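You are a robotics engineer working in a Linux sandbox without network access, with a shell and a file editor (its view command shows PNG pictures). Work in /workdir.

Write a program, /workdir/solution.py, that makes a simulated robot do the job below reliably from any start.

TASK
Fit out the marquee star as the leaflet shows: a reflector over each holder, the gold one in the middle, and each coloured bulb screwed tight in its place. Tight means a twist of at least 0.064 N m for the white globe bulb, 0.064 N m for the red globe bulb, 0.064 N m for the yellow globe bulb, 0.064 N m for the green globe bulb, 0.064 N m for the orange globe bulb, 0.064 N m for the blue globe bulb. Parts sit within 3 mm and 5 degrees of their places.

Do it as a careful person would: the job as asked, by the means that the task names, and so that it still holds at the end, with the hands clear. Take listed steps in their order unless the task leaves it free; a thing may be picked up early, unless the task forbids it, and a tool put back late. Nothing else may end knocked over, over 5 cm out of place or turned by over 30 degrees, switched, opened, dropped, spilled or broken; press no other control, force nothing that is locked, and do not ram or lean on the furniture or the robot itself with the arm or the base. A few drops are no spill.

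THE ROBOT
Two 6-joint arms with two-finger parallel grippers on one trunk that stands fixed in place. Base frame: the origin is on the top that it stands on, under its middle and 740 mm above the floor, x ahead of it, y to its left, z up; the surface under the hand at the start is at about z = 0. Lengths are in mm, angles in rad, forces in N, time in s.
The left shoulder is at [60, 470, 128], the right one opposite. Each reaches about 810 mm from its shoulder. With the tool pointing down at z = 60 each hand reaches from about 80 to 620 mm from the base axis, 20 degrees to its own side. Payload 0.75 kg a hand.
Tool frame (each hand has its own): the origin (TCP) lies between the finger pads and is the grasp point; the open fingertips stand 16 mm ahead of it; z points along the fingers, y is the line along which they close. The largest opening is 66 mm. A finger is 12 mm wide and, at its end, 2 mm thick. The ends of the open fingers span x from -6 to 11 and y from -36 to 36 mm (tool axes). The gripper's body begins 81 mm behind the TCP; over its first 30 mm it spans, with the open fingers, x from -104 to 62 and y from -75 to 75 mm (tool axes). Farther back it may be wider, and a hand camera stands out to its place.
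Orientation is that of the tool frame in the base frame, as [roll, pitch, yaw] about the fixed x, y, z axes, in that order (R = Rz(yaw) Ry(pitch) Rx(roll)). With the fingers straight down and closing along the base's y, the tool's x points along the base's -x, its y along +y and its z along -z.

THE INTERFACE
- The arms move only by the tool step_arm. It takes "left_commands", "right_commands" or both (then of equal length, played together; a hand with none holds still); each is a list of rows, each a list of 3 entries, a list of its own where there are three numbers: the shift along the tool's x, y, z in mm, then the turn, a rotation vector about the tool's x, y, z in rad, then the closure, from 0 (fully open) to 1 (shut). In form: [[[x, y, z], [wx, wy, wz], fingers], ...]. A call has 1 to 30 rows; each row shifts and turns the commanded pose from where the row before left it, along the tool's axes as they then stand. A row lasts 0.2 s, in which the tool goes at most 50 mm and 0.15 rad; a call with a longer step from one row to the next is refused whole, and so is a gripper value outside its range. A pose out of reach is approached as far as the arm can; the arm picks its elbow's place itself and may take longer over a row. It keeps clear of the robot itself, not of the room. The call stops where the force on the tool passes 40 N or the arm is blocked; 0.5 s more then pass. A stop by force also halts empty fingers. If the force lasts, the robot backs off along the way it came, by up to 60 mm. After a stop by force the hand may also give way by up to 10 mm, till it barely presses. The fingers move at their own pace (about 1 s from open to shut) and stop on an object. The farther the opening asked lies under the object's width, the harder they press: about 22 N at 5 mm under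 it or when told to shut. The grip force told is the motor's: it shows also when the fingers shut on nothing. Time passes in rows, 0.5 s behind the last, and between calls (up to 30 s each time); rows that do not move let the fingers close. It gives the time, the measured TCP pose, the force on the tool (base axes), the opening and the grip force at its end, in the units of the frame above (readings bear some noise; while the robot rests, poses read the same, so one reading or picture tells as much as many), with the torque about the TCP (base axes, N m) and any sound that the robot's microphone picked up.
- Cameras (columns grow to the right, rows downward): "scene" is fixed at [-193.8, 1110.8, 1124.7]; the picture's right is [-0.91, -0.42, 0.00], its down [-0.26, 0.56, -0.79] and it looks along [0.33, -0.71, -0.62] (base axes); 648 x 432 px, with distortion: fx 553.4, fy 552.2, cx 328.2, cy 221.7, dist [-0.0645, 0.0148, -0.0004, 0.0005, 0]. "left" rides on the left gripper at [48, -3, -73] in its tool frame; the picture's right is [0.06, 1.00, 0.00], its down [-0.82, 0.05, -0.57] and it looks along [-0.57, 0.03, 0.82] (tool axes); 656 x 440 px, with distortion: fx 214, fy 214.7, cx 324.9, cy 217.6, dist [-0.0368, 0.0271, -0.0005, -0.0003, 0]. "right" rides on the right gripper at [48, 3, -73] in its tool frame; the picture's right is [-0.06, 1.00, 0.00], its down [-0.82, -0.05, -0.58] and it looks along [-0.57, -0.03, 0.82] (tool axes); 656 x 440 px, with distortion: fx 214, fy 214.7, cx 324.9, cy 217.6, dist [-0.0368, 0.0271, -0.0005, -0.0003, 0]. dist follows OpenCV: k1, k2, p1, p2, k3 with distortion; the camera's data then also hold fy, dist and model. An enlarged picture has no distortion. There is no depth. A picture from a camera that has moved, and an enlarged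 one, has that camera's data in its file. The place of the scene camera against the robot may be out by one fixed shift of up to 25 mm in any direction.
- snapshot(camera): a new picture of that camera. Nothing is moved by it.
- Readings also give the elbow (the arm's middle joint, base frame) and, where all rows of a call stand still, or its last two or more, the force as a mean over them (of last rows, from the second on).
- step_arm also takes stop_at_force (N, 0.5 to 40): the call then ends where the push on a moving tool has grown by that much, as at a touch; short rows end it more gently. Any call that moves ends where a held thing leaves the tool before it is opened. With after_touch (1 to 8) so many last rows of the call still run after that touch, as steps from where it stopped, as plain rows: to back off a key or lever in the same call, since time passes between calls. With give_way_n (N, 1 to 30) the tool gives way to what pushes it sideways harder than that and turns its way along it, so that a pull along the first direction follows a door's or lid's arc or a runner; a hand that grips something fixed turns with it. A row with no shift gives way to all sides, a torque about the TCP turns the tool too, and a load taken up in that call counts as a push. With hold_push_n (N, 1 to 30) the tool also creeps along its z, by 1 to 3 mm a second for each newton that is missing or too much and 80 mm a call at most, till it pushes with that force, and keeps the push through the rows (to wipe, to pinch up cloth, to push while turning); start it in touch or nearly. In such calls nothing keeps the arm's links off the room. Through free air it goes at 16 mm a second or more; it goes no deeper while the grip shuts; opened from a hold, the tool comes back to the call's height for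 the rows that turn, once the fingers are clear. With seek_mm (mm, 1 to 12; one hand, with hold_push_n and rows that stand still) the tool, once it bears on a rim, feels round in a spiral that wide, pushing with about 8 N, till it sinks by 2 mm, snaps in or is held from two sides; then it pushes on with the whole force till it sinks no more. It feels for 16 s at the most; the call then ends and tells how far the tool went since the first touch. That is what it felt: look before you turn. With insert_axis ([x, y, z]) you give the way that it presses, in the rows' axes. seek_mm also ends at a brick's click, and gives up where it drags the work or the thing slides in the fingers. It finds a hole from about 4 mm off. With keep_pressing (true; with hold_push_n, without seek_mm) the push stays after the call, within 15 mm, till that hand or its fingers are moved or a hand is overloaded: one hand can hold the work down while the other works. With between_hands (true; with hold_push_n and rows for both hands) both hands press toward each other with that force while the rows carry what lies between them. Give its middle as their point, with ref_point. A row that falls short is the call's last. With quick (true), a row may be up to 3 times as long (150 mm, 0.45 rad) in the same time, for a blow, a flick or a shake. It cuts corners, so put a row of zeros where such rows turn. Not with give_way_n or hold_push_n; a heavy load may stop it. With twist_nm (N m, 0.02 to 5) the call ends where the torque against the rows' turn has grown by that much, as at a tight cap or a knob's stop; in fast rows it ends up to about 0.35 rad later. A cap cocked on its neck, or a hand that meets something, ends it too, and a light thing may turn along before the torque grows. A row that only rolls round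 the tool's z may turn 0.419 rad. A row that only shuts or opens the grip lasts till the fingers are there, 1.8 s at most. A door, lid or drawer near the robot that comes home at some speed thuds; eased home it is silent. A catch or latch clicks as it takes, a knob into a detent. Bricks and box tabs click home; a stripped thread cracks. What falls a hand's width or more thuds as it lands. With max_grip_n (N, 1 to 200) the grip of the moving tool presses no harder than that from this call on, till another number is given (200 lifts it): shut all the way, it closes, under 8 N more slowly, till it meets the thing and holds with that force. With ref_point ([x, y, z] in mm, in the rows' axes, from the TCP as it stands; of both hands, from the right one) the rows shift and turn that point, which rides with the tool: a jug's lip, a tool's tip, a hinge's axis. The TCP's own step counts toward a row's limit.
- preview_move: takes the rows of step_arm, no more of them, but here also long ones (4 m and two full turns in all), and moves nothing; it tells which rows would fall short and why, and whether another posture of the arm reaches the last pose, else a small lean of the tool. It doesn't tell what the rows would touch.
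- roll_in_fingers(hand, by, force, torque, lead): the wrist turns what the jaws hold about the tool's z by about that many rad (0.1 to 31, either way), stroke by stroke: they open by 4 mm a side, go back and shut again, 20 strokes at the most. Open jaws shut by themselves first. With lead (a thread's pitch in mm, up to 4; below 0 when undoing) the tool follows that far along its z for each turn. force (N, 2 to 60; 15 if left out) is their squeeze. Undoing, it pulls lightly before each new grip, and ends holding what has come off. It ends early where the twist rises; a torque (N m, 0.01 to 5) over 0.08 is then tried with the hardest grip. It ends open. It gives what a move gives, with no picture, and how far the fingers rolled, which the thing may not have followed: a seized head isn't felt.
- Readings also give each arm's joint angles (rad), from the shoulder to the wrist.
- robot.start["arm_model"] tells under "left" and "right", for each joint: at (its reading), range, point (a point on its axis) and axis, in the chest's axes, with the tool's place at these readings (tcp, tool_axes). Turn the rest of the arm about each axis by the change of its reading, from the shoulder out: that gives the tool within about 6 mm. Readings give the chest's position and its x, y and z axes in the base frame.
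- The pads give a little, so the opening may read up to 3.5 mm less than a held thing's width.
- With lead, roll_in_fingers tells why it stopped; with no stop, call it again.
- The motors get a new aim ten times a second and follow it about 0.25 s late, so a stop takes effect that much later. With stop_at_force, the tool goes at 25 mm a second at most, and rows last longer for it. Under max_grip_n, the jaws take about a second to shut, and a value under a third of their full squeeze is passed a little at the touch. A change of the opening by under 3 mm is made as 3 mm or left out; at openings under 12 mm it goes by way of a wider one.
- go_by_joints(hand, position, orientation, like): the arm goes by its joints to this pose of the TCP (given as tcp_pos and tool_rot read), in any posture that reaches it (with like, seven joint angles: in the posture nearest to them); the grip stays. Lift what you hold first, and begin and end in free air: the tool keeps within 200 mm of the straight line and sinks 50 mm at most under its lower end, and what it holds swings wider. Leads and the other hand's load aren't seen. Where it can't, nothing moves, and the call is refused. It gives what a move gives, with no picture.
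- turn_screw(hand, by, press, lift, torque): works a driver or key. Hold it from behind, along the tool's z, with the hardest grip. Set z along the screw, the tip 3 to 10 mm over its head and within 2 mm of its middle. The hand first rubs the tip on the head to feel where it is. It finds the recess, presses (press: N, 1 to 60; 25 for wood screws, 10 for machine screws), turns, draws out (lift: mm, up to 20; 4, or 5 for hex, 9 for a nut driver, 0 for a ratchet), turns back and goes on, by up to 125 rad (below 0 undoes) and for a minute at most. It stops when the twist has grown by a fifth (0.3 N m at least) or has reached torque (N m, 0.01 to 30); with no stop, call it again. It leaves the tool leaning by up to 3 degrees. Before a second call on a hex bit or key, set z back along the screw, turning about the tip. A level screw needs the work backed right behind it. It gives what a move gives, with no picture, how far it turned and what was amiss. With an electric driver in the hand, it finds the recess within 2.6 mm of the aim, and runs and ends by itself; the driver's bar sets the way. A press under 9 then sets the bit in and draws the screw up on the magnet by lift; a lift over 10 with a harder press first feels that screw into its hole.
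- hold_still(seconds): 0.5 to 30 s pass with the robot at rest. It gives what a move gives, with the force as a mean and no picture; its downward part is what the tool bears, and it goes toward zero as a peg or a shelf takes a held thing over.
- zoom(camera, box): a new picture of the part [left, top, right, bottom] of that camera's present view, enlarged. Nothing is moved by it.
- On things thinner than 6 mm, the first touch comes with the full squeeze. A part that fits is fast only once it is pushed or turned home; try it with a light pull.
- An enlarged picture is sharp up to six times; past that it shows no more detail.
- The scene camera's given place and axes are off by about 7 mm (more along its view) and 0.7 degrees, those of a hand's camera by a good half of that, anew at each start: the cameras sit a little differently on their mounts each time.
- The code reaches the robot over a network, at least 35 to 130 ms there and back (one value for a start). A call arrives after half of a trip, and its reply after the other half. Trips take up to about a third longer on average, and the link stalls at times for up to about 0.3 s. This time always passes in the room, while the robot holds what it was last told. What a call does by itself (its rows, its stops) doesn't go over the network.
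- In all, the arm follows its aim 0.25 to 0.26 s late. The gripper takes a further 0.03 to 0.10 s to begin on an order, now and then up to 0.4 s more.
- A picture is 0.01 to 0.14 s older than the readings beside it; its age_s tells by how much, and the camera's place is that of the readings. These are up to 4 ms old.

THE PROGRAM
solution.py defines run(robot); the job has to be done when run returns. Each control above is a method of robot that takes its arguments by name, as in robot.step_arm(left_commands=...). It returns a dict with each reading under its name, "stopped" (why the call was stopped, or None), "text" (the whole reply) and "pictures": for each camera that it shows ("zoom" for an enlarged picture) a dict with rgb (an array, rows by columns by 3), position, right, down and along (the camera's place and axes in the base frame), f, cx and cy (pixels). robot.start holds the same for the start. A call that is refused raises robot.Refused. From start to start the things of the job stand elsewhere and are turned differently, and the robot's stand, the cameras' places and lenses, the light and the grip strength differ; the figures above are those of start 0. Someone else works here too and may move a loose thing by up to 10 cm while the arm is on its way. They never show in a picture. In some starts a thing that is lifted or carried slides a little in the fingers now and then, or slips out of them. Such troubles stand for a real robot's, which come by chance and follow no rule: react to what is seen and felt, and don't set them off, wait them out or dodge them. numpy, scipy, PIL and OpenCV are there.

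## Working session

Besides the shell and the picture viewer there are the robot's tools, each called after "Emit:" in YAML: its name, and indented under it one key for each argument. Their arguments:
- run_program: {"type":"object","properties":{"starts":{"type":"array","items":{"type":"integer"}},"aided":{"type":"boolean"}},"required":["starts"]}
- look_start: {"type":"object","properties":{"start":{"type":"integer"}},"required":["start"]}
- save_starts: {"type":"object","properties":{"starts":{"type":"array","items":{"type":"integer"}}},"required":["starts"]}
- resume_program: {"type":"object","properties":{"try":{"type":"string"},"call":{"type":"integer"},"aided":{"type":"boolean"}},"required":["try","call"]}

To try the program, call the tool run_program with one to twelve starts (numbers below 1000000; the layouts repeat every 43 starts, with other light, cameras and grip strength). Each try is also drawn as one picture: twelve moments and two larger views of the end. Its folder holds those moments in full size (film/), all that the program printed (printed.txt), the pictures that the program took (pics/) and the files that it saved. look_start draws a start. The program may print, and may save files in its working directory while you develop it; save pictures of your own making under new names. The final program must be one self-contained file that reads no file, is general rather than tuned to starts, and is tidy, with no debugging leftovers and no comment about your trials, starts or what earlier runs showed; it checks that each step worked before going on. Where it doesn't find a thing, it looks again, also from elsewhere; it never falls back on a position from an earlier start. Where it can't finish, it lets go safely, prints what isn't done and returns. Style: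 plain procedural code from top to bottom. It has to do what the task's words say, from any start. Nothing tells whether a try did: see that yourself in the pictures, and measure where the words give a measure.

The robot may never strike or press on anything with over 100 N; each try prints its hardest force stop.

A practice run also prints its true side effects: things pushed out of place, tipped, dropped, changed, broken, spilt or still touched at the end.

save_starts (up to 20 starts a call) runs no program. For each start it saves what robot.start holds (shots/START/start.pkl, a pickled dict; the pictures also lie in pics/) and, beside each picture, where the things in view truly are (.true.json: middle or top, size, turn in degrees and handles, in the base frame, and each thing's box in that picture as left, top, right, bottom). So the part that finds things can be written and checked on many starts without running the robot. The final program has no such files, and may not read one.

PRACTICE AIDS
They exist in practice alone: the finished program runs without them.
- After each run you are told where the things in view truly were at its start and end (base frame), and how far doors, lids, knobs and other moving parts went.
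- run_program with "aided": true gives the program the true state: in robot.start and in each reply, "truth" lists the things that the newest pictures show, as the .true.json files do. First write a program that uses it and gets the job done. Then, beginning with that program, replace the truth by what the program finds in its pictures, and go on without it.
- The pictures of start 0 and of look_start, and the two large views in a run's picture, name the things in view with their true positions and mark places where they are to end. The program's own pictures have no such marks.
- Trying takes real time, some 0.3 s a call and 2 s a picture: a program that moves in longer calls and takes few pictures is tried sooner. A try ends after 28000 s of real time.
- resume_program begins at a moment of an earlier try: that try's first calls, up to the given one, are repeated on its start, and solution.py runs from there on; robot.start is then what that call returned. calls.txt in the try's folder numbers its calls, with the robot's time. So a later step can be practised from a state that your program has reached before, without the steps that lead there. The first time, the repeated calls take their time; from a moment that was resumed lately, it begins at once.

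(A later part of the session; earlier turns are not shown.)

```bash
cd /workdir; ls; wc -l src/*.py dev/*.py; cat build.sh; cat src/a_geometry.py
```

```text
__pycache__
all.pkl
all2.pkl
build.sh
dev
leaf.py
mont.py
pics
runs
shots
solution.py
src
start0
t1.py
t10.py
t11.py
t12.py
t13.py
t14.py
t15.py
t16.py
t17.py
t18.py
t19.py
t2.py
t20.py
t21.py
t22.py
t23.py
t24.py
t25.py
t26.py
t27.py
t28.py
t29.py
t3.py
t4.py
t5.py
t6.py
t7.py
t8.py
t9.py
tr.py
tr2.py
v1.py
   330 src/a_geometry.py
   347 src/b_camera.py
   205 src/c_things.py
   161 src/d_paths.py
   148 src/e_search.py
   247 src/f_handling.py
   210 src/g_bulbs.py
    46 dev/base.py
   106 dev/cal.py
    15 dev/common.py
    17 dev/e1.py
    15 dev/e2.py
    66 dev/e3.py
    13 dev/e4.py
    22 dev/e5.py
     9 dev/e6.py
    12 dev/e7.py
    21 dev/e8.py
    33 dev/harness.py
    16 dev/kin0.py
    41 dev/lib.py
  2080 total
#!/bin/bash
# build.sh files... -> solution.py (dev build with harness)
cat "$@" dev/harness.py > solution.py
python3 -m py_compile solution.py
import cv2
import numpy as np
from scipy import ndimage
from scipy.spatial.transform import Rotation

HANDS = ('left', 'right')
X, Y, Z = np.eye(3)
DEG = np.pi / 180
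FIFTH = 72 * DEG


def require(condition, trouble):
    if not condition:
        raise RuntimeError(trouble)


# ---------------------------------------------------------------- geometry

def frame(position=(0, 0, 0), rotvec=(0, 0, 0)):
    pose = np.eye(4)
    pose[:3, :3] = cv2.Rodrigues(np.array(rotvec, float))[0]
    pose[:3, 3] = position
    return pose


def turn(axis, angle):
    return frame(rotvec=axis * angle)


def inverse(pose):
    return np.linalg.inv(pose)


def carry(pose, points):
    return np.asarray(points) @ pose[:3, :3].T + pose[:3, 3]


def rotvec_of(pose):
    return Rotation.from_matrix(pose[:3, :3]).as_rotvec()


def norm(vectors):
    return np.linalg.norm(vectors, axis=-1)


def unit(vectors):
    return vectors / (norm(vectors)[..., None] + 1e-12)


def heading(angle):
    return np.stack([np.cos(angle), np.sin(angle), np.zeros_like(angle)], -1)


def angle_between(a, b):
    return np.arccos(np.clip(unit(a) @ unit(b), -1, 1))


def swing(a, b):
    """The shortest turn that takes direction a to direction b."""
    return turn(unit(np.cross(a, b)), angle_between(a, b))


def tool_pose(position, yaw=0.0, lean=0.0):
    """Fingers down; with lean > 0 they point toward the heading yaw and the camera dips."""
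    return frame(position, Z * yaw) @ turn(Y, np.pi - lean)


def lines(starts, ends, count, margin=0.06):
    share = np.linspace(margin, 1 - margin, count)[:, None]
    return starts[:, None] * (1 - share) + ends[:, None] * share


# ---------------------------------------------------------------- the arms

SHOULDER = {'left': np.array([60, 470, 127.8]), 'right': np.array([60, -470, 127.8])}
UPPER_ARM, FOREARM, HAND_LENGTH = 305.87, 300.0, 199.8
OPEN = 66.0
LOWEST = np.array([-2.6, -1.3, 0.4, -2.2, 0.25, -2.97])
HIGHEST = np.array([2.6, 1.35, 2.75, 2.2, 2.12, 2.97])

# The joints are soft: how far an aim has to lead its joint against friction, how far the joint
# sags per N m of load, and by how much its resting place scatters (rad).
STICTION = np.array([2.5, 19.0, 7.5, 1.2, 3.2, 3.0]) * 1e-3
SAG = np.array([2.95, 1.6, 14.0, 7.0]) * 1e-3
SCATTER = np.array([1.3, 2.5, 3.0, 1.8, 2.2, 2.2]) * 1e-3

# One estimate holds all that the pictures correct. Per arm: joint offsets, droop under gravity,
# base shift, tool shift and turn, and joint slack, which holds only near the present posture.
# Then x, y and yaw of the star and of the board.
OFFSET, DROOP, BASE, TOOL, SLACK = slice(0, 6), slice(6, 10), slice(10, 13), slice(13, 19), slice(19, 25)
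ARM = {'left': slice(0, 25), 'right': slice(25, 50)}
STAR, BOARD = slice(50, 53), slice(53, 56)
SLACK_SPREAD = np.array([0.12, 0.12, 0.15, 0.3, 0.3, 0.3]) * DEG
ARM_SPREAD = np.r_[np.full(6, 2.5 * DEG), np.array([0.4, 0.5, 1.0, 1.0]) * DEG, np.full(3, 1.5),
                   np.full(3, 1.0), np.full(3, 0.4 * DEG), SLACK_SPREAD]

belief = {}
arms = {}


def other_hand(hand):
    return HANDS[hand == 'left']


def links(hand, q):
    """Frames of the shoulder, the elbow, the wrist and the tool."""
    shoulder = frame(SHOULDER[hand], Z * q[0]) @ turn(Y, q[1])
    elbow = shoulder @ frame(Z * UPPER_ARM, Y * q[2])
    wrist = elbow @ frame(Z * FOREARM, Z * q[3]) @ turn(Y, q[4])
    return shoulder, elbow, wrist, wrist @ frame(Z * HAND_LENGTH, Z * q[5])


def joints_of(hand, pose):
    wrist = pose[:3, 3] - HAND_LENGTH * pose[:3, 2] - SHOULDER[hand]
    bend = np.arccos(np.clip((wrist @ wrist - UPPER_ARM ** 2 - FOREARM ** 2) / (2 * UPPER_ARM * FOREARM), -1, 1))
    yaw = np.arctan2(wrist[1], wrist[0])
    pitch = (np.arctan2(np.hypot(wrist[0], wrist[1]), wrist[2])
             - np.arctan2(FOREARM * np.sin(bend), UPPER_ARM + FOREARM * np.cos(bend)))
    rest = (turn(Z, yaw) @ turn(Y, pitch + bend))[:3, :3].T @ pose[:3, :3]
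    return np.array([yaw, pitch, bend, np.arctan2(rest[1, 2], rest[0, 2]), np.arccos(np.clip(rest[2, 2], -1, 1)),
                     np.arctan2(rest[2, 1], -rest[2, 0])])


def gravity_torques(hand, q):
    """Rough load (N m) on the shoulder, elbow, forearm roll and wrist pitch."""
    shoulder, elbow, wrist, tool = links(hand, q)
    weights = np.array([carry(shoulder, Z * 150), carry(elbow, Z * 150), carry(tool, [-10, 0, -120])])
    joints = ((shoulder, 1, 0), (elbow, 1, 1), (elbow, 2, 2), (wrist, 1, 2))
    return np.array([0.009 * np.cross(link[:3, axis], Z) @ (weights[first:] - link[:3, 3]).sum(0)
                     for link, axis, first in joints])


def joint_errors(errors, torques):
    total = errors[OFFSET] + errors[SLACK]
    total[1:5] += errors[DROOP] * torques
    return total


def true_pose(hand, q=None, state=None, torques=None):
    """Where the tool really is at the joint readings q."""
    q = arms[hand]['q'] if q is None else q
    errors = (belief['mean'] if state is None else state)[ARM[hand]]
    torques = gravity_torques(hand, q) if torques is None else torques
    tool = links(hand, q + joint_errors(errors, torques))[3]
    return frame(errors[BASE]) @ tool @ frame(*errors[TOOL].reshape(2, 3))


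def readings_for(hand, pose):
    """The joint readings at which the tool really is at this pose."""
    errors = belief['mean'][ARM[hand]]
    q = joints_of(hand, frame(-errors[BASE]) @ pose @ inverse(frame(*errors[TOOL].reshape(2, 3))))
    return q - joint_errors(errors, gravity_torques(hand, q - errors[OFFSET]))


def joint_room(q):
    """How far a posture is from the limits and the singular postures; negative beyond them."""
    return np.minimum(q - LOWEST, HIGHEST - q).min()


def read_pose(reply, hand):
    return frame(reply[hand + '_tcp_pos'], Rotation.from_euler('xyz', reply[hand + '_tool_rot']).as_rotvec())


def note(reply):
    """Takes over the readings of a reply. What is known of the slack fades as an arm travels."""
    for hand in HANDS:
        arm = arms[hand]
        q = joints_of(hand, read_pose(reply, hand))
        kept = np.exp(-np.abs(q - arm.get('q', q)) @ [2, 2, 2, 1, 1, 0.5])
        fade = np.ones(len(belief['mean']))
        fade[ARM[hand]][SLACK] = kept
        fresh = np.zeros(len(fade))
        fresh[ARM[hand]][SLACK] = (1 - kept ** 2) * SLACK_SPREAD ** 2
        belief['mean'] = belief['mean'] * fade
        belief['cov'] = belief['cov'] * np.outer(fade, fade) + np.diag(fresh)
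        arm.update(q=q, reply=reply, width=reply[hand + '_grip_width'])
    return reply


def sag_at(hand, q):
    return arms[hand]['drag'][:, 0] - np.r_[0, SAG * gravity_torques(hand, q), 0]


def forget_aim(hand):
    """After a call that moved the aim by itself, the aim is taken to be where the arm is."""
    arm = arms[hand]
    arm['drag'][:, 0] = 0
    arm['aim'] = arm['q'] + sag_at(hand, arm['q'])
    arm['drag_cov'][:, 0, 0] += STICTION ** 2


def anchor(robot, hand):
    """Sets the arm's aim to a known pose; only in free air."""
    arm = arms[hand]
    forget_aim(hand)
    pose = links(hand, arm['aim'])[3]
    note(robot.go_by_joints(hand=hand, position=pose[:3, 3].tolist(), like=list(arm['reply'][hand + '_joint angles']),
                            orientation=Rotation.from_matrix(pose[:3, :3]).as_euler('xyz').tolist()))


def pieces(hand, a, b, step):
    """The way between two postures, cut so that no piece shifts or turns the tool by too much."""
    postures = np.linspace(a, b, 5)
    poses = [links(hand, q)[3] for q in postures]
    moves = [inverse(p) @ r for p, r in zip(poses, poses[1:])]
    count = max(max(norm(m[:3, 3]) / step, norm(rotvec_of(m)) * 320 / step) for m in moves) * 4
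    return np.linspace(a, b, int(count) + 2)[1:]


def send(robot, hand, aims, **options):
    """Sends joint aims as rows; returns why the arm was stopped, or None."""
    arm = arms[hand]
    aims = [q for a, b in zip([arm['aim']] + aims, aims) for q in pieces(hand, a, b, 45)]
    poses = [links(hand, q)[3] for q in [arm['aim']] + aims]
    moves = [inverse(a) @ b for a, b in zip(poses, poses[1:])]
    rows = [[move[:3, 3].tolist(), rotvec_of(move).tolist(), arm['closure']] for move in moves]
    arm['aim'] = aims[-1]
    for first in range(0, len(rows), 30):
        reply = note(robot.step_arm(**{hand + '_commands': rows[first:first + 30]}, **options))
        if reply['stopped']:
            forget_aim(hand)
            return reply['stopped']
    return None


def drive(robot, hand, postures, step=35, learn=True, **options):
    """Takes the joints through these readings, each aim leading its joint by what sag and friction take."""
    arm = arms[hand]
    band = arm['drag'][:, 1].copy()
    q, aims = arm['q'], []
    lead = np.clip(arm['aim'] - q - sag_at(hand, q), -band, band)
    for posture in postures:
        for goal in pieces(hand, q, posture, step):
            lead = np.clip(lead + (goal - q) * band * 1500, -band, band)
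            aims.append(goal + sag_at(hand, goal) + lead)
            q = goal
    distance = np.abs(q - arm['q']).sum()
    stopped = send(robot, hand, aims, **options)
    if learn and not stopped:
        if np.abs(q - arm['q']).max() > 0.1:
            forget_aim(hand)
        else:
            learn_drag(arm, lead / band, q - arm['q'], distance)
    return stopped


def learn_drag(arm, sense, shortfall, distance):
    """A small Kalman filter per joint for its remaining sag and its friction."""
    for j in range(6):
        cov = arm['drag_cov'][j]
        cov += np.diag([2.0 * min(distance + 0.15, 1.0), 0.03]) * SCATTER[j] ** 2
        if abs(sense[j]) > 0.99:
            seen = np.array([1, sense[j]])
            gain = cov @ seen / (seen @ cov @ seen + SCATTER[j] ** 2)
            arm['drag'][j] += gain * shortfall[j]
            arm['drag'][j, 1] = np.clip(arm['drag'][j, 1], 0.6 * STICTION[j], 1.5 * STICTION[j])
            cov -= np.outer(gain, seen @ cov)


def slide(robot, hand, goal, step=12, **options):
    """Moves the tool in a straight line."""
    start = true_pose(hand)
    move = inverse(start) @ goal
    count = int(max(norm(move[:3, 3]) / step, norm(rotvec_of(move)) / 0.1)) + 1
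    poses = [start @ frame(move[:3, 3] * s, rotvec_of(move) * s) for s in np.arange(1, count + 1) / count]
    return drive(robot, hand, [readings_for(hand, pose) for pose in poses], **options)


def miss(hand, goal, point=(0, 0, 0)):
    return carry(goal, point) - carry(true_pose(hand), point)


def final_steps(hand, goal, point):
    """The turns of the shoulder and of the wrist that take a point of the tool to its goal, and what each shifts."""
    q, here = arms[hand]['q'], carry(true_pose(hand), point)
    joints = np.eye(6)[[1, 3, 4]]
    slopes = np.array([(carry(true_pose(hand, q + 1e-3 * joint), point) - here) * 1e3 for joint in joints])
    amounts = np.linalg.solve(slopes.T, carry(goal, point) - here)
    return amounts[0] * joints[0], amounts[1:] @ joints[1:], amounts[1:] @ slopes[1:]


def steer(robot, hand, goal, point, within):
    """Nudges the wrist until the shoulder alone will take a point to its goal; the joints give in small jerks."""
    for _ in range(10):
        _, wrist, shift = final_steps(hand, goal, point)
        if norm(shift) < within:
            return True
        wrist[np.abs(wrist) < 0.4 * np.abs(wrist).max()] = 0
        if send(robot, hand, [arms[hand]['aim'] + wrist * 0.8]):
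            break
    return False


def sink(robot, hand, goal, point):
    """Turns the shoulder alone, so that a point of the tool comes to the height of its goal."""
    return send(robot, hand, [arms[hand]['aim'] + final_steps(hand, goal, point)[0]])


def settle(robot, hand, goal, point, within):
    """Corrects the place of a point that rides with the tool; tells whether it is there."""
    for _ in range(4):
        error = miss(hand, goal, point)
        if norm(error[:2]) > 5 or error[2] > 2.5:
            slide(robot, hand, goal)
        elif error[2] < -2.5:
            sink(robot, hand, goal, point)
        elif steer(robot, hand, frame(-Z * error[2]) @ goal, point, within) and abs(miss(hand, goal, point)[2]) < 3.5:
            return True
    return False


def set_grip(robot, hand, width, **options):
    arms[hand]['closure'] = float(np.clip(1 - width / OPEN, 0, 1))
    note(robot.step_arm(**{hand + '_commands': [[[0, 0, 0], [0, 0, 0], arms[hand]['closure']]]}, **options))
    return arms[hand]['width']


def wake_arms(robot):
    belief['mean'] = np.zeros(56)
    belief['cov'] = np.diag(np.r_[ARM_SPREAD, ARM_SPREAD, [500, 500, 1] * 2] ** 2)
    for hand in HANDS:
        side = 1 if hand == 'right' else -1
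        lens = Rotation.from_euler('xyz', [-35.12, 0, 90 + 3.4 * side], degrees=True).as_rotvec()
        arms[hand] = {'closure': 0.0, 'held': None, 'mount': frame([48, 3 * side, -73], lens),
                      'drag': np.stack([np.zeros(6), STICTION], 1),
                      'drag_cov': np.array([np.eye(2) * 0.02 * s ** 2 for s in STICTION])}
    note(robot.start)
    for hand in HANDS:
        anchor(robot, hand)
        arms[hand]['drag_cov'][:, 0, 0] = SCATTER ** 2
```

```bash
cd /workdir; cat src/b_camera.py src/c_things.py
```

```text
# ---------------------------------------------------------------- pictures and edges

# The three edges that outline a finger, as corners in the tool frame with the gripper open.
FINGER = np.array([[13.45, 47.35, -11.2], [8.4, 33.26, 16.7], [-1.6, 33.0, 15.7], [-20.27, 38.22, -35.2]])


def as_picture(data, hand, zoom=1.0):
    arm = arms[hand]
    return {'hand': hand, 'q': arm['q'], 'width': arm['width'], 'zoom': zoom,
            'rgb': cv2.GaussianBlur(data['rgb'].astype(np.float32), (0, 0), 0.6 + 0.1 * zoom) + 1,
            'f': np.array([data['f'], data.get('fy', data['f'])]), 'centre': np.array([data['cx'], data['cy']]) - 0.5,
            'dist': np.array(data.get('dist', np.zeros(5)), float), 'pose': true_pose(hand) @ arm['mount']}


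def snap(robot, hand):
    return as_picture(robot.snapshot(camera=hand)['pictures'][hand], hand)


def enlarge(robot, picture, point, radius):
    """An enlarged picture of what lies within radius of a point of the picture just taken."""
    height, width = picture['rgb'].shape[:2]
    middle = np.nan_to_num(project(picture, point))
    half = np.clip(radius * picture['f'][0] / norm(point - picture['pose'][:3, 3]), 45, 160) * np.array([1.48, 1])
    middle = np.clip(middle, half, [width, height] - half)
    box = np.r_[middle - half, middle + half].round().astype(int).tolist()
    data = robot.zoom(camera=picture['hand'], box=box)['pictures']['zoom']
    return as_picture(data, picture['hand'], data['f'] / picture['f'][0])


def project(picture, points, pose=None):
    """Pixels of points; NaN for those behind the camera or far outside its view."""
    pose = picture['pose'] if pose is None else pose
    local = (points - pose[:3, 3]) @ pose[:3, :3]
    depth = np.where(local[..., 2] > 0.4 * norm(local), local[..., 2], np.nan)
    x, y = local[..., 0] / depth, local[..., 1] / depth
    k1, k2, p1, p2 = picture['dist'][:4]
    r2 = x * x + y * y
    radial = 1 + r2 * (k1 + r2 * k2)
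    return np.stack([x * radial + 2 * p1 * x * y + p2 * (r2 + 2 * x * x),
                     y * radial + p1 * (r2 + 2 * y * y) + 2 * p2 * x * y], -1) * picture['f'] + picture['centre']


def sample(image, pixels):
    flat = np.nan_to_num(pixels, nan=-9).reshape(-1, 2).astype(np.float32)
    padded = np.resize(flat, (len(flat) // 1000 + 1, 1000, 2))
    values = cv2.remap(image, padded, None, cv2.INTER_LINEAR, borderMode=cv2.BORDER_REPLICATE)
    return values.reshape(-1, *image.shape[2:])[:len(flat)].reshape(pixels.shape[:-1] + image.shape[2:])


def finger_corners(width):
    corners = FINGER - Y * (OPEN - min(width, OPEN)) / 2
    return np.array([corners, corners[::-1] * [1, -1, 1]])


def clear_view(picture):
    """A mask of the pixels that the hand's own fingers do not cover."""
    if 'clear' not in picture:
        mask = np.ones(picture['rgb'].shape[:2], np.uint8)
        right, left = project(picture, finger_corners(picture['width']), arms[picture['hand']]['mount'])
        for (far, tip, heel, low), side in ((right, 1), (left[::-1], -1)):
            outline = [far, tip, heel, low + 3 * (low - heel), [side * 9000, 9000], [side * 9000, far[1] - 150]]
            cv2.fillPoly(mask, [np.int32(outline)], 0)
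        mask[[0, -1]] = mask[:, [0, -1]] = 0
        picture['clear'] = cv2.erode(mask, np.ones((3, 3), np.uint8), iterations=int(2 + picture['zoom']))
    return picture['clear']


def in_view(picture, pixels):
    return sample(clear_view(picture), pixels) > 0


def is_white(rgb):
    return (rgb.min(-1) > 0.55 * rgb.max(-1)) & (rgb[..., 1] > 80)


def is_red(rgb):
    return (rgb[..., 0] > 1.6 * rgb[..., 1]) & (rgb[..., 1] < 1.6 * rgb[..., 2]) & (rgb[..., 0] > 35)


def is_wood(rgb):
    return (rgb[..., 0] > 1.45 * rgb[..., 2]) & (rgb[..., 0] < 1.8 * rgb[..., 1]) & (rgb[..., 1] > 1.1 * rgb[..., 2])


def is_mat(rgb):
    return (rgb[..., 0] < 1.25 * rgb[..., 2]) & (rgb[..., 2] < 1.6 * rgb[..., 0]) & (rgb.max(-1) < 150)


# Kinds of edge: from the colours inside and outside and the slope across, its strength and whether it is one.
def star_edge(inner, outer, slope):
    return -slope[..., 1], is_white(inner) & is_red(outer)


def holder_edge(inner, outer, slope):
    return slope[..., 0], (inner.max(-1) < 70) & (outer[..., 0] > 2 * inner[..., 0]) & ~is_red(inner)


def mat_edge(inner, outer, slope):
    return slope[..., 0], is_mat(inner) & is_wood(outer)


def rack_edge(inner, outer, slope):
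    return -slope[..., 0], is_wood(inner) & is_mat(outer)


def hole_edge(inner, outer, slope):
    return slope[..., 0], is_wood(outer) & (inner[..., 0] < 0.75 * outer[..., 0])


def finger_edge(inner, outer, slope):
    return slope.mean(-1), inner.max(-1) < 110


def any_edge(inner, outer, slope):
    return norm(slope) / 1.7, True


def curve_normals(pixels):
    """Outward normals of curves that run counter-clockwise round their inside."""
    along = np.gradient(pixels, axis=-2)
    return unit(np.stack([-along[..., 1], along[..., 0]], -1))


def find_edges(picture, kind, pixels, normals, reach):
    """For each pixel, how far along its normal the edge lies; NaN where there is none."""
    side = int(4 + picture['zoom'])
    count = int(2 * reach) + 1
    steps = np.arange(-count - side, count + side + 1) * 0.5
    places = pixels[:, None] + steps[:, None] * normals[:, None]
    profile = ndimage.gaussian_filter1d(sample(picture['rgb'], places), 1.0, axis=1)
    slope = np.gradient(profile, 0.5, axis=1)[:, side:-side]
    strength, fitting = kind(profile[:, :-2 * side], profile[:, 2 * side:], slope)
    if kind is not finger_edge:
        fitting = fitting & in_view(picture, places[:, side:-side])
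    before, here, after = strength[:, :-2], strength[:, 1:-1], strength[:, 2:]
    steps = steps[side + 1:-side - 1]
    peaks = (here > before) & (here >= after) & (here > 2.0) & fitting[:, 1:-1]
    scores = peaks * np.sqrt(np.abs(here)) * np.exp(-(steps / reach) ** 2)
    best = np.arange(len(pixels)), scores.argmax(1)
    fine = 0.25 * (before - after)[best] / np.minimum((before - 2 * here + after)[best], -1e-6)
    return np.where(scores[best] > 0, steps[best[1]] + fine, np.nan)


def fit_edges(model, mean, cov, reaches, start=None):
    """Moves a model's curves onto the edges in its pictures, held back by a prior.

    model(x) lists (picture, kind of edge, curves in pixels). Returns x, its covariance and,
    per entry, how many points lie on an edge and how many are in view."""
    values, vectors = np.linalg.eigh(cov)
    root = vectors * np.sqrt(np.maximum(values, 1e-14))
    v = np.zeros(len(mean)) if start is None else np.linalg.solve(root, start - mean)

    def all_pixels(entries):
        return np.concatenate([curves.reshape(-1, 2) for _, _, curves in entries])

    for reach in reaches:
        entries = model(mean + root @ v)
        normals = [curve_normals(curves).reshape(-1, 2) for _, _, curves in entries]
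        gaps, scales, shown = [], [], []
        for (picture, kind, curves), normal in zip(entries, normals):
            pixels, scale = curves.reshape(-1, 2), picture['zoom'] ** (0.5 if reach < 3 else 1)
            seen = np.isfinite(normal[:, 0]) & (kind is finger_edge or in_view(picture, pixels))
            gap = np.full(len(pixels), np.nan)
            if seen.any():
                gap[seen] = find_edges(picture, kind, pixels[seen], normal[seen], reach * scale)
            gaps.append(gap)
            scales.append(np.full(len(gap), scale))
            shown.append(seen.sum())
        here, normals, scales = all_pixels(entries), np.concatenate(normals), np.concatenate(scales)
        slopes = np.stack([((all_pixels(model(mean + root @ v + 1e-4 * column)) - here) * normals).sum(1) * 1e4
                           for column in root.T], 1) / scales[:, None]
        gap = np.concatenate(gaps) / scales
        used = np.isfinite(gap) & np.isfinite(slopes).all(1)
        gap, slopes, step = np.where(used, gap, 0), np.where(used[:, None], slopes, 0), np.zeros(len(v))
        for spread in reach * np.array([1.0, 0.5, 0.3, 0.2, 0.2]):
            weights = used / (1 + ((gap - slopes @ step) / spread) ** 2) ** 1.5 / (2 * spread) ** 2
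            information = slopes.T @ (slopes * weights[:, None]) + np.eye(len(v))
            step = np.linalg.solve(information, slopes.T @ (weights * gap) - v)
        v = v + step
    close = np.split(used & (np.abs(gap - slopes @ step) < 0.7), np.cumsum([len(g) for g in gaps])[:-1])
    counts = np.array([[part.sum() for part in close], shown]).T
    return mean + root @ v, root @ np.linalg.inv(information) @ root.T, counts


def calibrate_mount(hand, pictures):
    """Finds where the camera sits on the gripper from the outline of the open fingers."""
    picture = dict(pictures[0], rgb=np.max([p['rgb'] for p in pictures], 0))
    corners = finger_corners(OPEN)
    edges = lines(corners[:, :-1].reshape(-1, 3), corners[:, 1:].reshape(-1, 3), 12, 0.15)
    mount = arms[hand]['mount']
    normals = curve_normals(project(picture, edges, mount))
    shifts = np.mgrid[-14:15, -14:15, -14:15:2].reshape(3, -1).T
    pixels = project(picture, edges[:, ::2] - shifts[:, None, None], mount)
    light = ndimage.gaussian_filter(np.log(picture['rgb'].mean(2) + 15), 1.3)
    contrast = sample(light, pixels + 2 * normals[:, ::2]) - sample(light, pixels - 2 * normals[:, ::2])
    start = np.r_[shifts[np.clip(contrast, -0.3, 0.5).sum((1, 2)).argmax()], 0, 0, 0]

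    def moved(x):
        return frame(x[:3]) @ mount @ frame(rotvec=x[3:])

    x, _, counts = fit_edges(lambda x: [(picture, finger_edge, project(picture, edges, moved(x)))], np.zeros(6),
                             np.diag(np.r_[[6.0] * 3, [0.35 * DEG] * 3] ** 2), (4, 2.5, 1.5, 1.5), start)
    arms[hand]['mount'] = moved(x)
    for picture in pictures:
        picture.pop('clear', None)
    return counts[0, 0] > 0.5 * counts[0, 1]


# ---------------------------------------------------------------- the star and the board

FACE_Z, RIM_Z, HOLDER_Z, MAT_Z, RACK_Z = 36.8, 40.7, 51.7, 11.2, 26.0
HOLDER_RADIUS, RACK_HOLE_RADIUS = 9.8, 6.3

# In the star's frame x points to the hanger. Holder 0 is the middle one, the others run counter-clockwise.
STAR_CORNERS = heading(np.arange(10) * 36 * DEG) * np.array([146.0, 74.0] * 5)[:, None]
HOLDERS = np.vstack([np.zeros(3), heading(np.arange(5) * FIFTH) * 81.8]) + Z * HOLDER_Z
COLOURS = ('white', 'red', 'yellow', 'green', 'orange', 'blue')

SQUARE = np.array([[1, -1, 0], [1, 1, 0], [-1, 1, 0], [-1, -1, 0]])
BOARD_FROM_STAR = np.array([21.7, 0, 0])
MAT_HALF, RACK_HALF = np.array([154, 364, 0]), np.array([124.7, 16.75, 0])
RACKS = np.array([[0, -214.7, 0], [0, -319.7, 0]])
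RACK_HOLES = (RACKS[:, None] + np.outer([-95, 0, 95], X)).reshape(-1, 3) + Z * RACK_Z
CIRCLE = heading(np.linspace(0, 2 * np.pi, 17))

# The parts: each a dict with kind, colour, pose (its z is the part's axis) and seat, its pose on the star or None.
things = []


def placed(part, state=None):
    x, y, yaw = (belief['mean'] if state is None else state)[part]
    return frame([x, y, 0], Z * yaw)


def wall_edges(corners, eye, z_from_inside, z_from_outside, count):
    """The outline of a low wall: its foot or its top, by the side that the camera is on."""
    ends = np.roll(corners, -1, 0)
    inside = np.cross(ends - corners, eye - corners)[:, 2] > 0
    return lines(corners, ends, count) + np.where(inside, z_from_inside, z_from_outside)[:, None, None] * Z


def landmarks(picture, camera, state):
    on_star, on_board = inverse(placed(STAR, state)) @ camera, inverse(placed(BOARD, state)) @ camera
    away = HOLDERS - on_star[:3, 3]
    far_halves = heading(np.arctan2(away[:, 1], away[:, 0])[:, None] + np.linspace(-1.5, 1.5, 9))
    racks = [wall_edges(rack + SQUARE * RACK_HALF, on_board[:3, 3], RACK_Z, MAT_Z, 12) for rack in RACKS]
    curves = ((star_edge, on_star, wall_edges(STAR_CORNERS, on_star[:3, 3], FACE_Z, RIM_Z, 16)),
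              (holder_edge, on_star, HOLDERS[:, None] + HOLDER_RADIUS * far_halves),
              (mat_edge, on_board, wall_edges(SQUARE * MAT_HALF, on_board[:3, 3], MAT_Z, MAT_Z, 50)),
              (rack_edge, on_board, np.concatenate(racks)),
              (hole_edge, on_board, RACK_HOLES[:, None] + RACK_HOLE_RADIUS * CIRCLE))
    return [(picture, kind, project(picture, points, pose)) for kind, pose, points in curves]


def without_things(picture, hide):
    """The picture with those things masked out as well."""
    mask = clear_view(picture).copy()
    for thing in hide:
        for points in body_of(thing):
            pixels = project(picture, carry(thing['pose'], points))
            if np.isfinite(pixels).all():
                cv2.fillConvexPoly(mask, cv2.convexHull(np.int32(pixels.round())), 0)
    return dict(picture, clear=mask)


def locate(pictures, reaches=(9, 4, 2, 1.5), kinds=5, star_at=None):
    """Corrects the estimate by the landmarks in pictures of one posture; returns the counts of edge points."""
    hand, q = pictures[0]['hand'], pictures[0]['q']
    torques = gravity_torques(hand, q)
    cov = belief['cov'].copy()
    cov[ARM[hand], ARM[hand]][SLACK, SLACK] += np.diag(SLACK_SPREAD ** 2) * 0.2
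    cov[STAR, STAR] += np.diag([0.1, 0.1, 0.0005]) ** 2
    free = np.r_[ARM[hand], STAR, BOARD]
    prior = cov[np.ix_(free, free)]
    masked = [without_things(picture, things) for picture in pictures]

    def model(x):
        state = belief['mean'].copy()
        state[free] = x
        camera = true_pose(hand, q, state, torques) @ arms[hand]['mount']
        return [entry for picture in masked for entry in landmarks(picture, camera, state)[:kinds]]

    start = belief['mean'].copy()
    if star_at is not None:
        start[STAR] = star_at
    x, posterior, counts = fit_edges(model, belief['mean'][free], prior, reaches, start[free])
    gain = np.linalg.solve(prior, cov[free]).T
    belief['mean'] = belief['mean'] + gain @ (x - belief['mean'][free])
    cov -= gain @ (prior - posterior) @ gain.T
    belief['cov'] = (cov + cov.T) / 2
    for picture in pictures:
        picture['pose'] = true_pose(hand, q) @ arms[hand]['mount']
    return counts.reshape(len(pictures), kinds, 2).sum(0)


def search_star(picture):
    """The x, y and yaw (but for fifths of a turn) at which a white star with a red rim fits best."""
    cell, corner = 3.0, np.array([-50.0, -600.0])
    ground = np.dstack([*(np.mgrid[:300, :400] * cell + corner[:, None, None]), np.full((300, 400), FACE_Z)])
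    pixels = project(picture, ground)
    colours, seen = sample(picture['rgb'], pixels), in_view(picture, pixels)
    white, red = np.float32(is_white(colours) & seen), np.float32(is_red(colours) & seen)
    best = (-np.inf,)
    for yaw in np.arange(0, 72, 4) * DEG:
        shape = np.zeros((121, 121), np.uint8)
        cv2.fillPoly(shape, [np.int32(carry(turn(Z, yaw), STAR_CORNERS)[:, 1::-1] / cell + 60.5)], 1)
        rim = np.float32(cv2.dilate(shape, np.ones((3, 3), np.uint8), iterations=4) - shape)
        score = cv2.filter2D(white, -1, shape - 2 * rim) + cv2.filter2D(red, -1, rim - shape)
        at = np.unravel_index(score.argmax(), score.shape)
        best = max(best, (score[at], *(np.array(at) * cell + corner), yaw))
    return np.array(best[1:])


def catch_star(picture, spread):
    """Searches a picture for the star, which may lie off its believed place by spread (mm, mm, rad)."""
    before = {key: value.copy() for key, value in belief.items()}
    picture['pose'] = true_pose(picture['hand'], picture['q']) @ arms[picture['hand']]['mount']
    spot = search_star(picture)
    spot[2] += np.round((belief['mean'][STAR][2] - spot[2]) / FIFTH) * FIFTH
    belief['cov'][STAR, STAR] += np.diag(spread) ** 2
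    found, shown = locate([picture], (20, 10, 5, 2, 1.5), 1, spot)[0]
    if found < max(70, 0.7 * shown):
        belief.update(before)
        return False
    return True


def find_hanger(picture):
    """Turns the star's frame to the point with the hanger's black mark; tells whether the picture shows it."""
    spots = np.array([[r, side, FACE_Z] for r in (120, 124, 128, 132) for side in (-1.5, 1.5)])
    pixels = project(picture, np.array([carry(placed(STAR) @ turn(Z, k * FIFTH), spots) for k in range(5)]))
    light = np.log(sample(picture['rgb'], pixels)[..., 1]).mean(1)
    light[~in_view(picture, pixels).all(1)] = np.inf
    darkest, second, _, fourth, _ = np.sort(light)
    if np.isinf(fourth) or second - darkest < 0.3:
        return False
    belief['mean'][STAR][2] += light.argmin() * FIFTH
    return True


def expect_board():
    """Looks for the board under the star from now on."""
    belief['mean'][BOARD] = belief['mean'][STAR] + placed(STAR)[:3, :3] @ BOARD_FROM_STAR
    belief['cov'][BOARD] = belief['cov'][STAR]
    belief['cov'][:, BOARD] = belief['cov'][:, STAR]
    belief['cov'][BOARD, BOARD] += np.diag([10, 10, 0.03]) ** 2


# ---------------------------------------------------------------- bulbs and reflectors

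# A bulb's origin is the middle of its globe, and its cap points along -z.
GLOBE, COLLAR_END, CAP_END = 19.8, 24.4, 35.8
# The collar and the cap: radius, the depths between which it holds, and radius and depth of the end.
STEM = [(9.0, 18.5, COLLAR_END, 9.0, COLLAR_END), (5.7, 25.0, 33.0, 3.8, CAP_END)]
# A reflector's origin is the middle of its rim, and its bowl opens along +z.
RIM_OUTER, RIM_INNER, BOWL_DEPTH = 25.0, 22.5, 17.0
# Radius and depth of the rim's two edges, the foot of the inner wall, the hole and the foot of the outer wall.
BOWL_CIRCLES = [(RIM_OUTER, 0), (RIM_INNER, 0), (RIM_INNER, 7.25), (10.5, 13.0), (RIM_OUTER, 9.3)]

BALL = np.concatenate([CIRCLE * np.cos(a) + Z * np.sin(a) for a in np.linspace(-1.4, 1.4, 8)])


def body_of(thing):
    """Convex clouds of points that cover a thing with a little to spare, in its own frame."""
    if thing['kind'] == 'bulb':
        return BALL * (GLOBE + 2.5), np.vstack([CIRCLE * 11 - Z * 20, CIRCLE * 8 - Z * (CAP_END + 1)])
    return (np.vstack([CIRCLE * (RIM_OUTER + 2) + Z * 2, CIRCLE * (RIM_OUTER + 2) - Z * BOWL_DEPTH]),)


def limbs(centres, eye, radius=GLOBE, count=48):
    """The outlines of balls as the eye sees them."""
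    distance, toward = norm(eye - centres)[:, None, None], unit(eye - centres)[:, None]
    across = unit(np.cross([0.6, 0.8, 0], toward))
    ring = heading(np.linspace(0, 2 * np.pi, count))
    ring = ring[:, :1] * across + ring[:, 1:2] * np.cross(toward, across)
    return centres[:, None] + radius * (ring * np.sqrt(np.abs(1 - (radius / distance) ** 2)) + toward * radius / distance)


def behind_globe(points, eye):
    sight = points - eye
    return norm(eye + sight * np.clip(-(sight @ eye) / (sight ** 2).sum(-1), 0, 1)[..., None]) < GLOBE + 0.4


def stem_outline(eye):
    """The outline of a bulb's collar and cap for an eye in the bulb's frame; NaN behind the globe."""
    facing, curves = np.arctan2(eye[1], eye[0]), []
    for radius, top, bottom, end_radius, end in STEM:
        half = np.arccos(radius / max(np.hypot(eye[0], eye[1]), radius))
        left, right = radius * heading(facing + np.array([-half, half]))
        curves += list(lines(np.array([left - Z * top, right - Z * bottom]),
                             np.array([left - Z * bottom, right - Z * top]), 8))
        arc = np.linspace(-1.2, 1.2, 8) if eye[2] > -end else np.pi + np.linspace(1.2, -1.2, 8)
        curves.append(end_radius * heading(facing + arc) - Z * end)
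    curves = np.array(curves)
    curves[behind_globe(curves, eye)] = np.nan
    return curves


def bowl_outline(eye):
    """The circles that a reflector shows to an eye in its frame; NaN where its own wall hides them."""
    ring = heading(np.arctan2(eye[1], eye[0]) + np.linspace(0, 2 * np.pi, 36))
    curves = np.array([ring * radius - Z * depth for radius, depth in BOWL_CIRCLES])
    at_rim = norm(curves + (eye - curves) * (-curves[..., 2:] / np.maximum(eye[2] - curves[..., 2:], 1)))
    curves[2:4][at_rim[2:4] > RIM_INNER - 0.7] = np.nan
    curves[4][at_rim[4] < RIM_OUTER + 0.7] = np.nan
    return curves


def outline(kind, pose, picture):
    """The edges that a thing at this pose shows in a picture, as entries for fit_edges."""
    camera = inverse(pose) @ picture['pose']
    eye = camera[:3, 3]
    curves = [limbs(np.zeros((1, 3)), eye), stem_outline(eye)] if kind == 'bulb' else [bowl_outline(eye)]
    return [(picture, any_edge, project(picture, points, camera)) for points in curves]


def fit_thing(kind, pose, pictures, shift, tilt, reaches):
    """Refines a pose that is known to within shift (mm) and tilt (rad); also gives the counts of edge points.

    The pose is that in the last picture; in each of the others it may be a little shifted."""
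    def moved(x):
        return frame(x[:3]) @ pose @ frame(rotvec=np.r_[x[3:5], 0])

    def model(x):
        shifts = np.r_[x[5:], 0, 0, 0].reshape(-1, 3)
        return [entry for picture, by in zip(pictures, shifts) for entry in outline(kind, frame(by) @ moved(x), picture)]

    spread = np.r_[np.broadcast_to(shift, 3), tilt, tilt, np.full(3 * len(pictures) - 3, 2.0)]
    x, _, counts = fit_edges(model, np.zeros(len(spread)), np.diag(spread ** 2), reaches)
    return moved(x), counts.reshape(len(pictures), -1, 2).sum(0)


def grain(image, seen, blur):
    """Which way the edges of an image run, as doubled angles, weak and strong edges counting nearly alike."""
    dx, dy = cv2.Sobel(image, -1, 1, 0) / 8, cv2.Sobel(image, -1, 0, 1) / 8
    doubled = np.dstack([(dx * dx - dy * dy).sum(2), 2 * (dx * dy).sum(2)])
    weight = seen / ((dx * dx + dy * dy).sum(2) + 25)
    return cv2.GaussianBlur(np.float32(doubled * weight[..., None]), (0, 0), blur)


def evidence(picture, pixels, blur):
    """How well curves (..., curve, point, 2) run along the edges of a picture."""
    if ('grain', blur) not in picture:
        picture['grain', blur] = grain(picture['rgb'], clear_view(picture), blur * picture['zoom'])
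    x, y = np.moveaxis(curve_normals(pixels), -1, 0)
    local = sample(picture['grain', blur], pixels)
    return np.nansum(local[..., 0] * (x * x - y * y) + local[..., 1] * 2 * x * y, (-1, -2))


def search_reflector(pictures, near, span=14):
    """The pose of a reflector that lies flat or leans near a point, and the share of its edges that were found."""
    spots = np.mgrid[-span:span + 1:2, -span:span + 1:2, :1].reshape(3, -1).T
    lies = [(height + BOWL_DEPTH, 0, 0) for height in (0, MAT_Z)]
    lies += [(height, tilt * DEG, way * DEG) for height, tilt in ((22.5, 25), (23, 32), (23, 41), (33, 27))
             for way in range(0, 360, 24)]
    rated = []
    for height, tilt, way in lies:
        pose = frame([near[0], near[1], height], heading(way) * tilt)
        score = 0
        for picture in pictures:
            curves = carry(pose, bowl_outline(carry(inverse(pose), picture['pose'][:3, 3]))[:, ::2])
            score = score + evidence(picture, project(picture, curves + spots[:, None, None]), 1.3)
        rated.append((score.max(), frame(spots[score.argmax()]) @ pose))
    rated.sort(key=lambda entry: -entry[0])
    fits = [fit_thing('reflector', pose, pictures, 3, 0.15, (4, 2.5, 1.5, 1, 1)) for _, pose in rated[:5]]
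    pose, counts = max(fits, key=lambda fit: fit[1][0, 0])
    return pose, counts[0, 0] / max(counts[0, 1], 60)


# Per bulb colour: the range of hue (degrees) and of saturation.
TINTS = {'white': (-180, 180, 0.0, 0.36), 'red': (-20, 11, 0.65, 1), 'orange': (13, 30, 0.79, 1),
         'yellow': (35, 65, 0.74, 1), 'green': (85, 175, 0.3, 1), 'blue': (-165, -110, 0.42, 1)}


def has_tint(rgb, colour):
    hsv = cv2.cvtColor(np.float32(rgb).reshape(-1, 1, 3), cv2.COLOR_RGB2HSV).reshape(rgb.shape)
    hue = (hsv[..., 0] + 180) % 360 - 180
    low, high, least, most = TINTS[colour]
    return ((hue > low) & (hue < high) & (hsv[..., 1] >= least) & (hsv[..., 1] <= most)
            & (hsv[..., 2] > (105 if colour == 'white' else 45)))


def tinted_share(picture, colour, centres, scales):
    """For each centre: the share of rings, scaled from a globe's outline, with that colour; and the share in view."""
    if colour not in picture:
        picture[colour] = np.float32(has_tint(picture['rgb'], colour))
    rings = [limbs(centres, picture['pose'][:3, 3], GLOBE * scale, int(16 * scale) + 1)[:, 1:] for scale in scales]
    pixels = project(picture, np.concatenate(rings, 1))
    seen = in_view(picture, pixels)
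    return (sample(picture[colour], pixels) * seen).sum(1) / np.maximum(seen.sum(1), 1), seen.mean(1)


def globe_likeness(picture, colour, centres):
    """For each centre: the share of a globe's disc with that colour, less the share of a ring round it."""
    inside, seen = tinted_share(picture, colour, centres, (0.35, 0.8))
    return np.where(seen > 0.5, inside - tinted_share(picture, colour, centres, (1.25,))[0], np.nan)


def spots_round(centre, span, step):
    return np.mgrid[-span:span + 0.1:step, -span:span + 0.1:step, :1].reshape(3, -1).T + centre


def fit_globe(picture, colour, near, depth=16, span=6):
    """The centre of a globe near a point, and the share of its outline that was found."""
    eye = picture['pose'][:3, 3]
    along_sight = frame(near) @ swing(Z, eye - near)
    centres = carry(along_sight, np.vstack([spots_round(Z * z, span, 1) for z in np.arange(-depth, depth + 1, 4)]))
    contrast = tinted_share(picture, colour, centres, (0.75,))[0] - tinted_share(picture, colour, centres, (1.12,))[0]
    inner, outer = (project(picture, limbs(centres, eye, GLOBE + side)) for side in (-0.5, 0.7))
    steps = norm(sample(picture['rgb'], inner) - sample(picture['rgb'], outer)) * in_view(picture, outer)
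    score = np.sqrt(steps).mean(1) + 3 * contrast
    x, _, counts = fit_edges(lambda x: [(picture, any_edge, project(picture, limbs(carry(along_sight, x[None]), eye)))],
                             carry(inverse(along_sight), centres[score.argmax()]), np.diag([2, 2, 8]) ** 2, (3, 2, 1.2, 1))
    return carry(along_sight, x), counts[0, 0] / max(counts[0, 1], 24)


def search_globe(pictures, colour, near, span=32):
    """The centre of a globe of that colour near a point, from a picture and its enlargement; None if there is none."""
    centres = spots_round(np.array([near[0], near[1], np.clip(near[2], 27, 42)]), span, 2)
    likeness = np.nan_to_num(globe_likeness(pictures[0], colour, centres))
    rough = centres[likeness > likeness.max() - 0.04].mean(0)
    centre, share = fit_globe(pictures[-1], colour, rough)
    return centre if likeness.max() > 0.45 and share > 0.5 else None


def search_axis(pictures, centres, colour, axes):
    """The pose of a bulb, with an axis near one of these, whose globe each picture shows at its centre."""
    stem = np.array([[side * radius, 0, -depth] for radius, depth in ((5.5, 21), (3, 27), (3, 31)) for side in (-1, 0, 1)])
    rated = []
    for axis in axes:
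        score = 0
        for picture, centre in zip(pictures, centres):
            pose = frame(centre) @ swing(Z, axis)
            eye = carry(inverse(pose), picture['pose'][:3, 3])
            score += evidence(picture, project(picture, carry(pose, stem_outline(eye))), 1.0)
            points = carry(turn(Z, np.arctan2(eye[1], eye[0]) + np.pi / 2), stem)
            pixels = project(picture, carry(pose, points))
            seen = in_view(picture, pixels) & ~behind_globe(points, eye)
            rgb = sample(picture['rgb'], pixels)
            score += 2 * (seen[:3] * (has_tint(rgb[:3], colour) - 0.7)).sum()
            score -= 1.5 * (seen[3:] * has_tint(rgb[3:], colour)).sum() * (colour != 'white')
        rated.append((score, axis))
    rated.sort(key=lambda entry: -entry[0])
    fits = [fit_thing('bulb', frame(centres[-1]) @ swing(Z, axis), pictures, 1, 0.12, (3, 2, 1.2, 1)) for _, axis in rated[:4]]
    return max(fits, key=lambda fit: fit[1][1, 0] - 0.2 * fit[1][1, 1])


def axes_between(least, most, spacing=8 * DEG):
    """Directions whose tilt from upright lies between two angles."""
    return [heading(way) * np.sin(tilt) + Z * np.cos(tilt) for tilt in np.arange(least, most + 0.01, spacing)
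            for way in np.linspace(0, 2 * np.pi, int(2 * np.pi * np.sin(tilt) / spacing) + 1, endpoint=False)]
```

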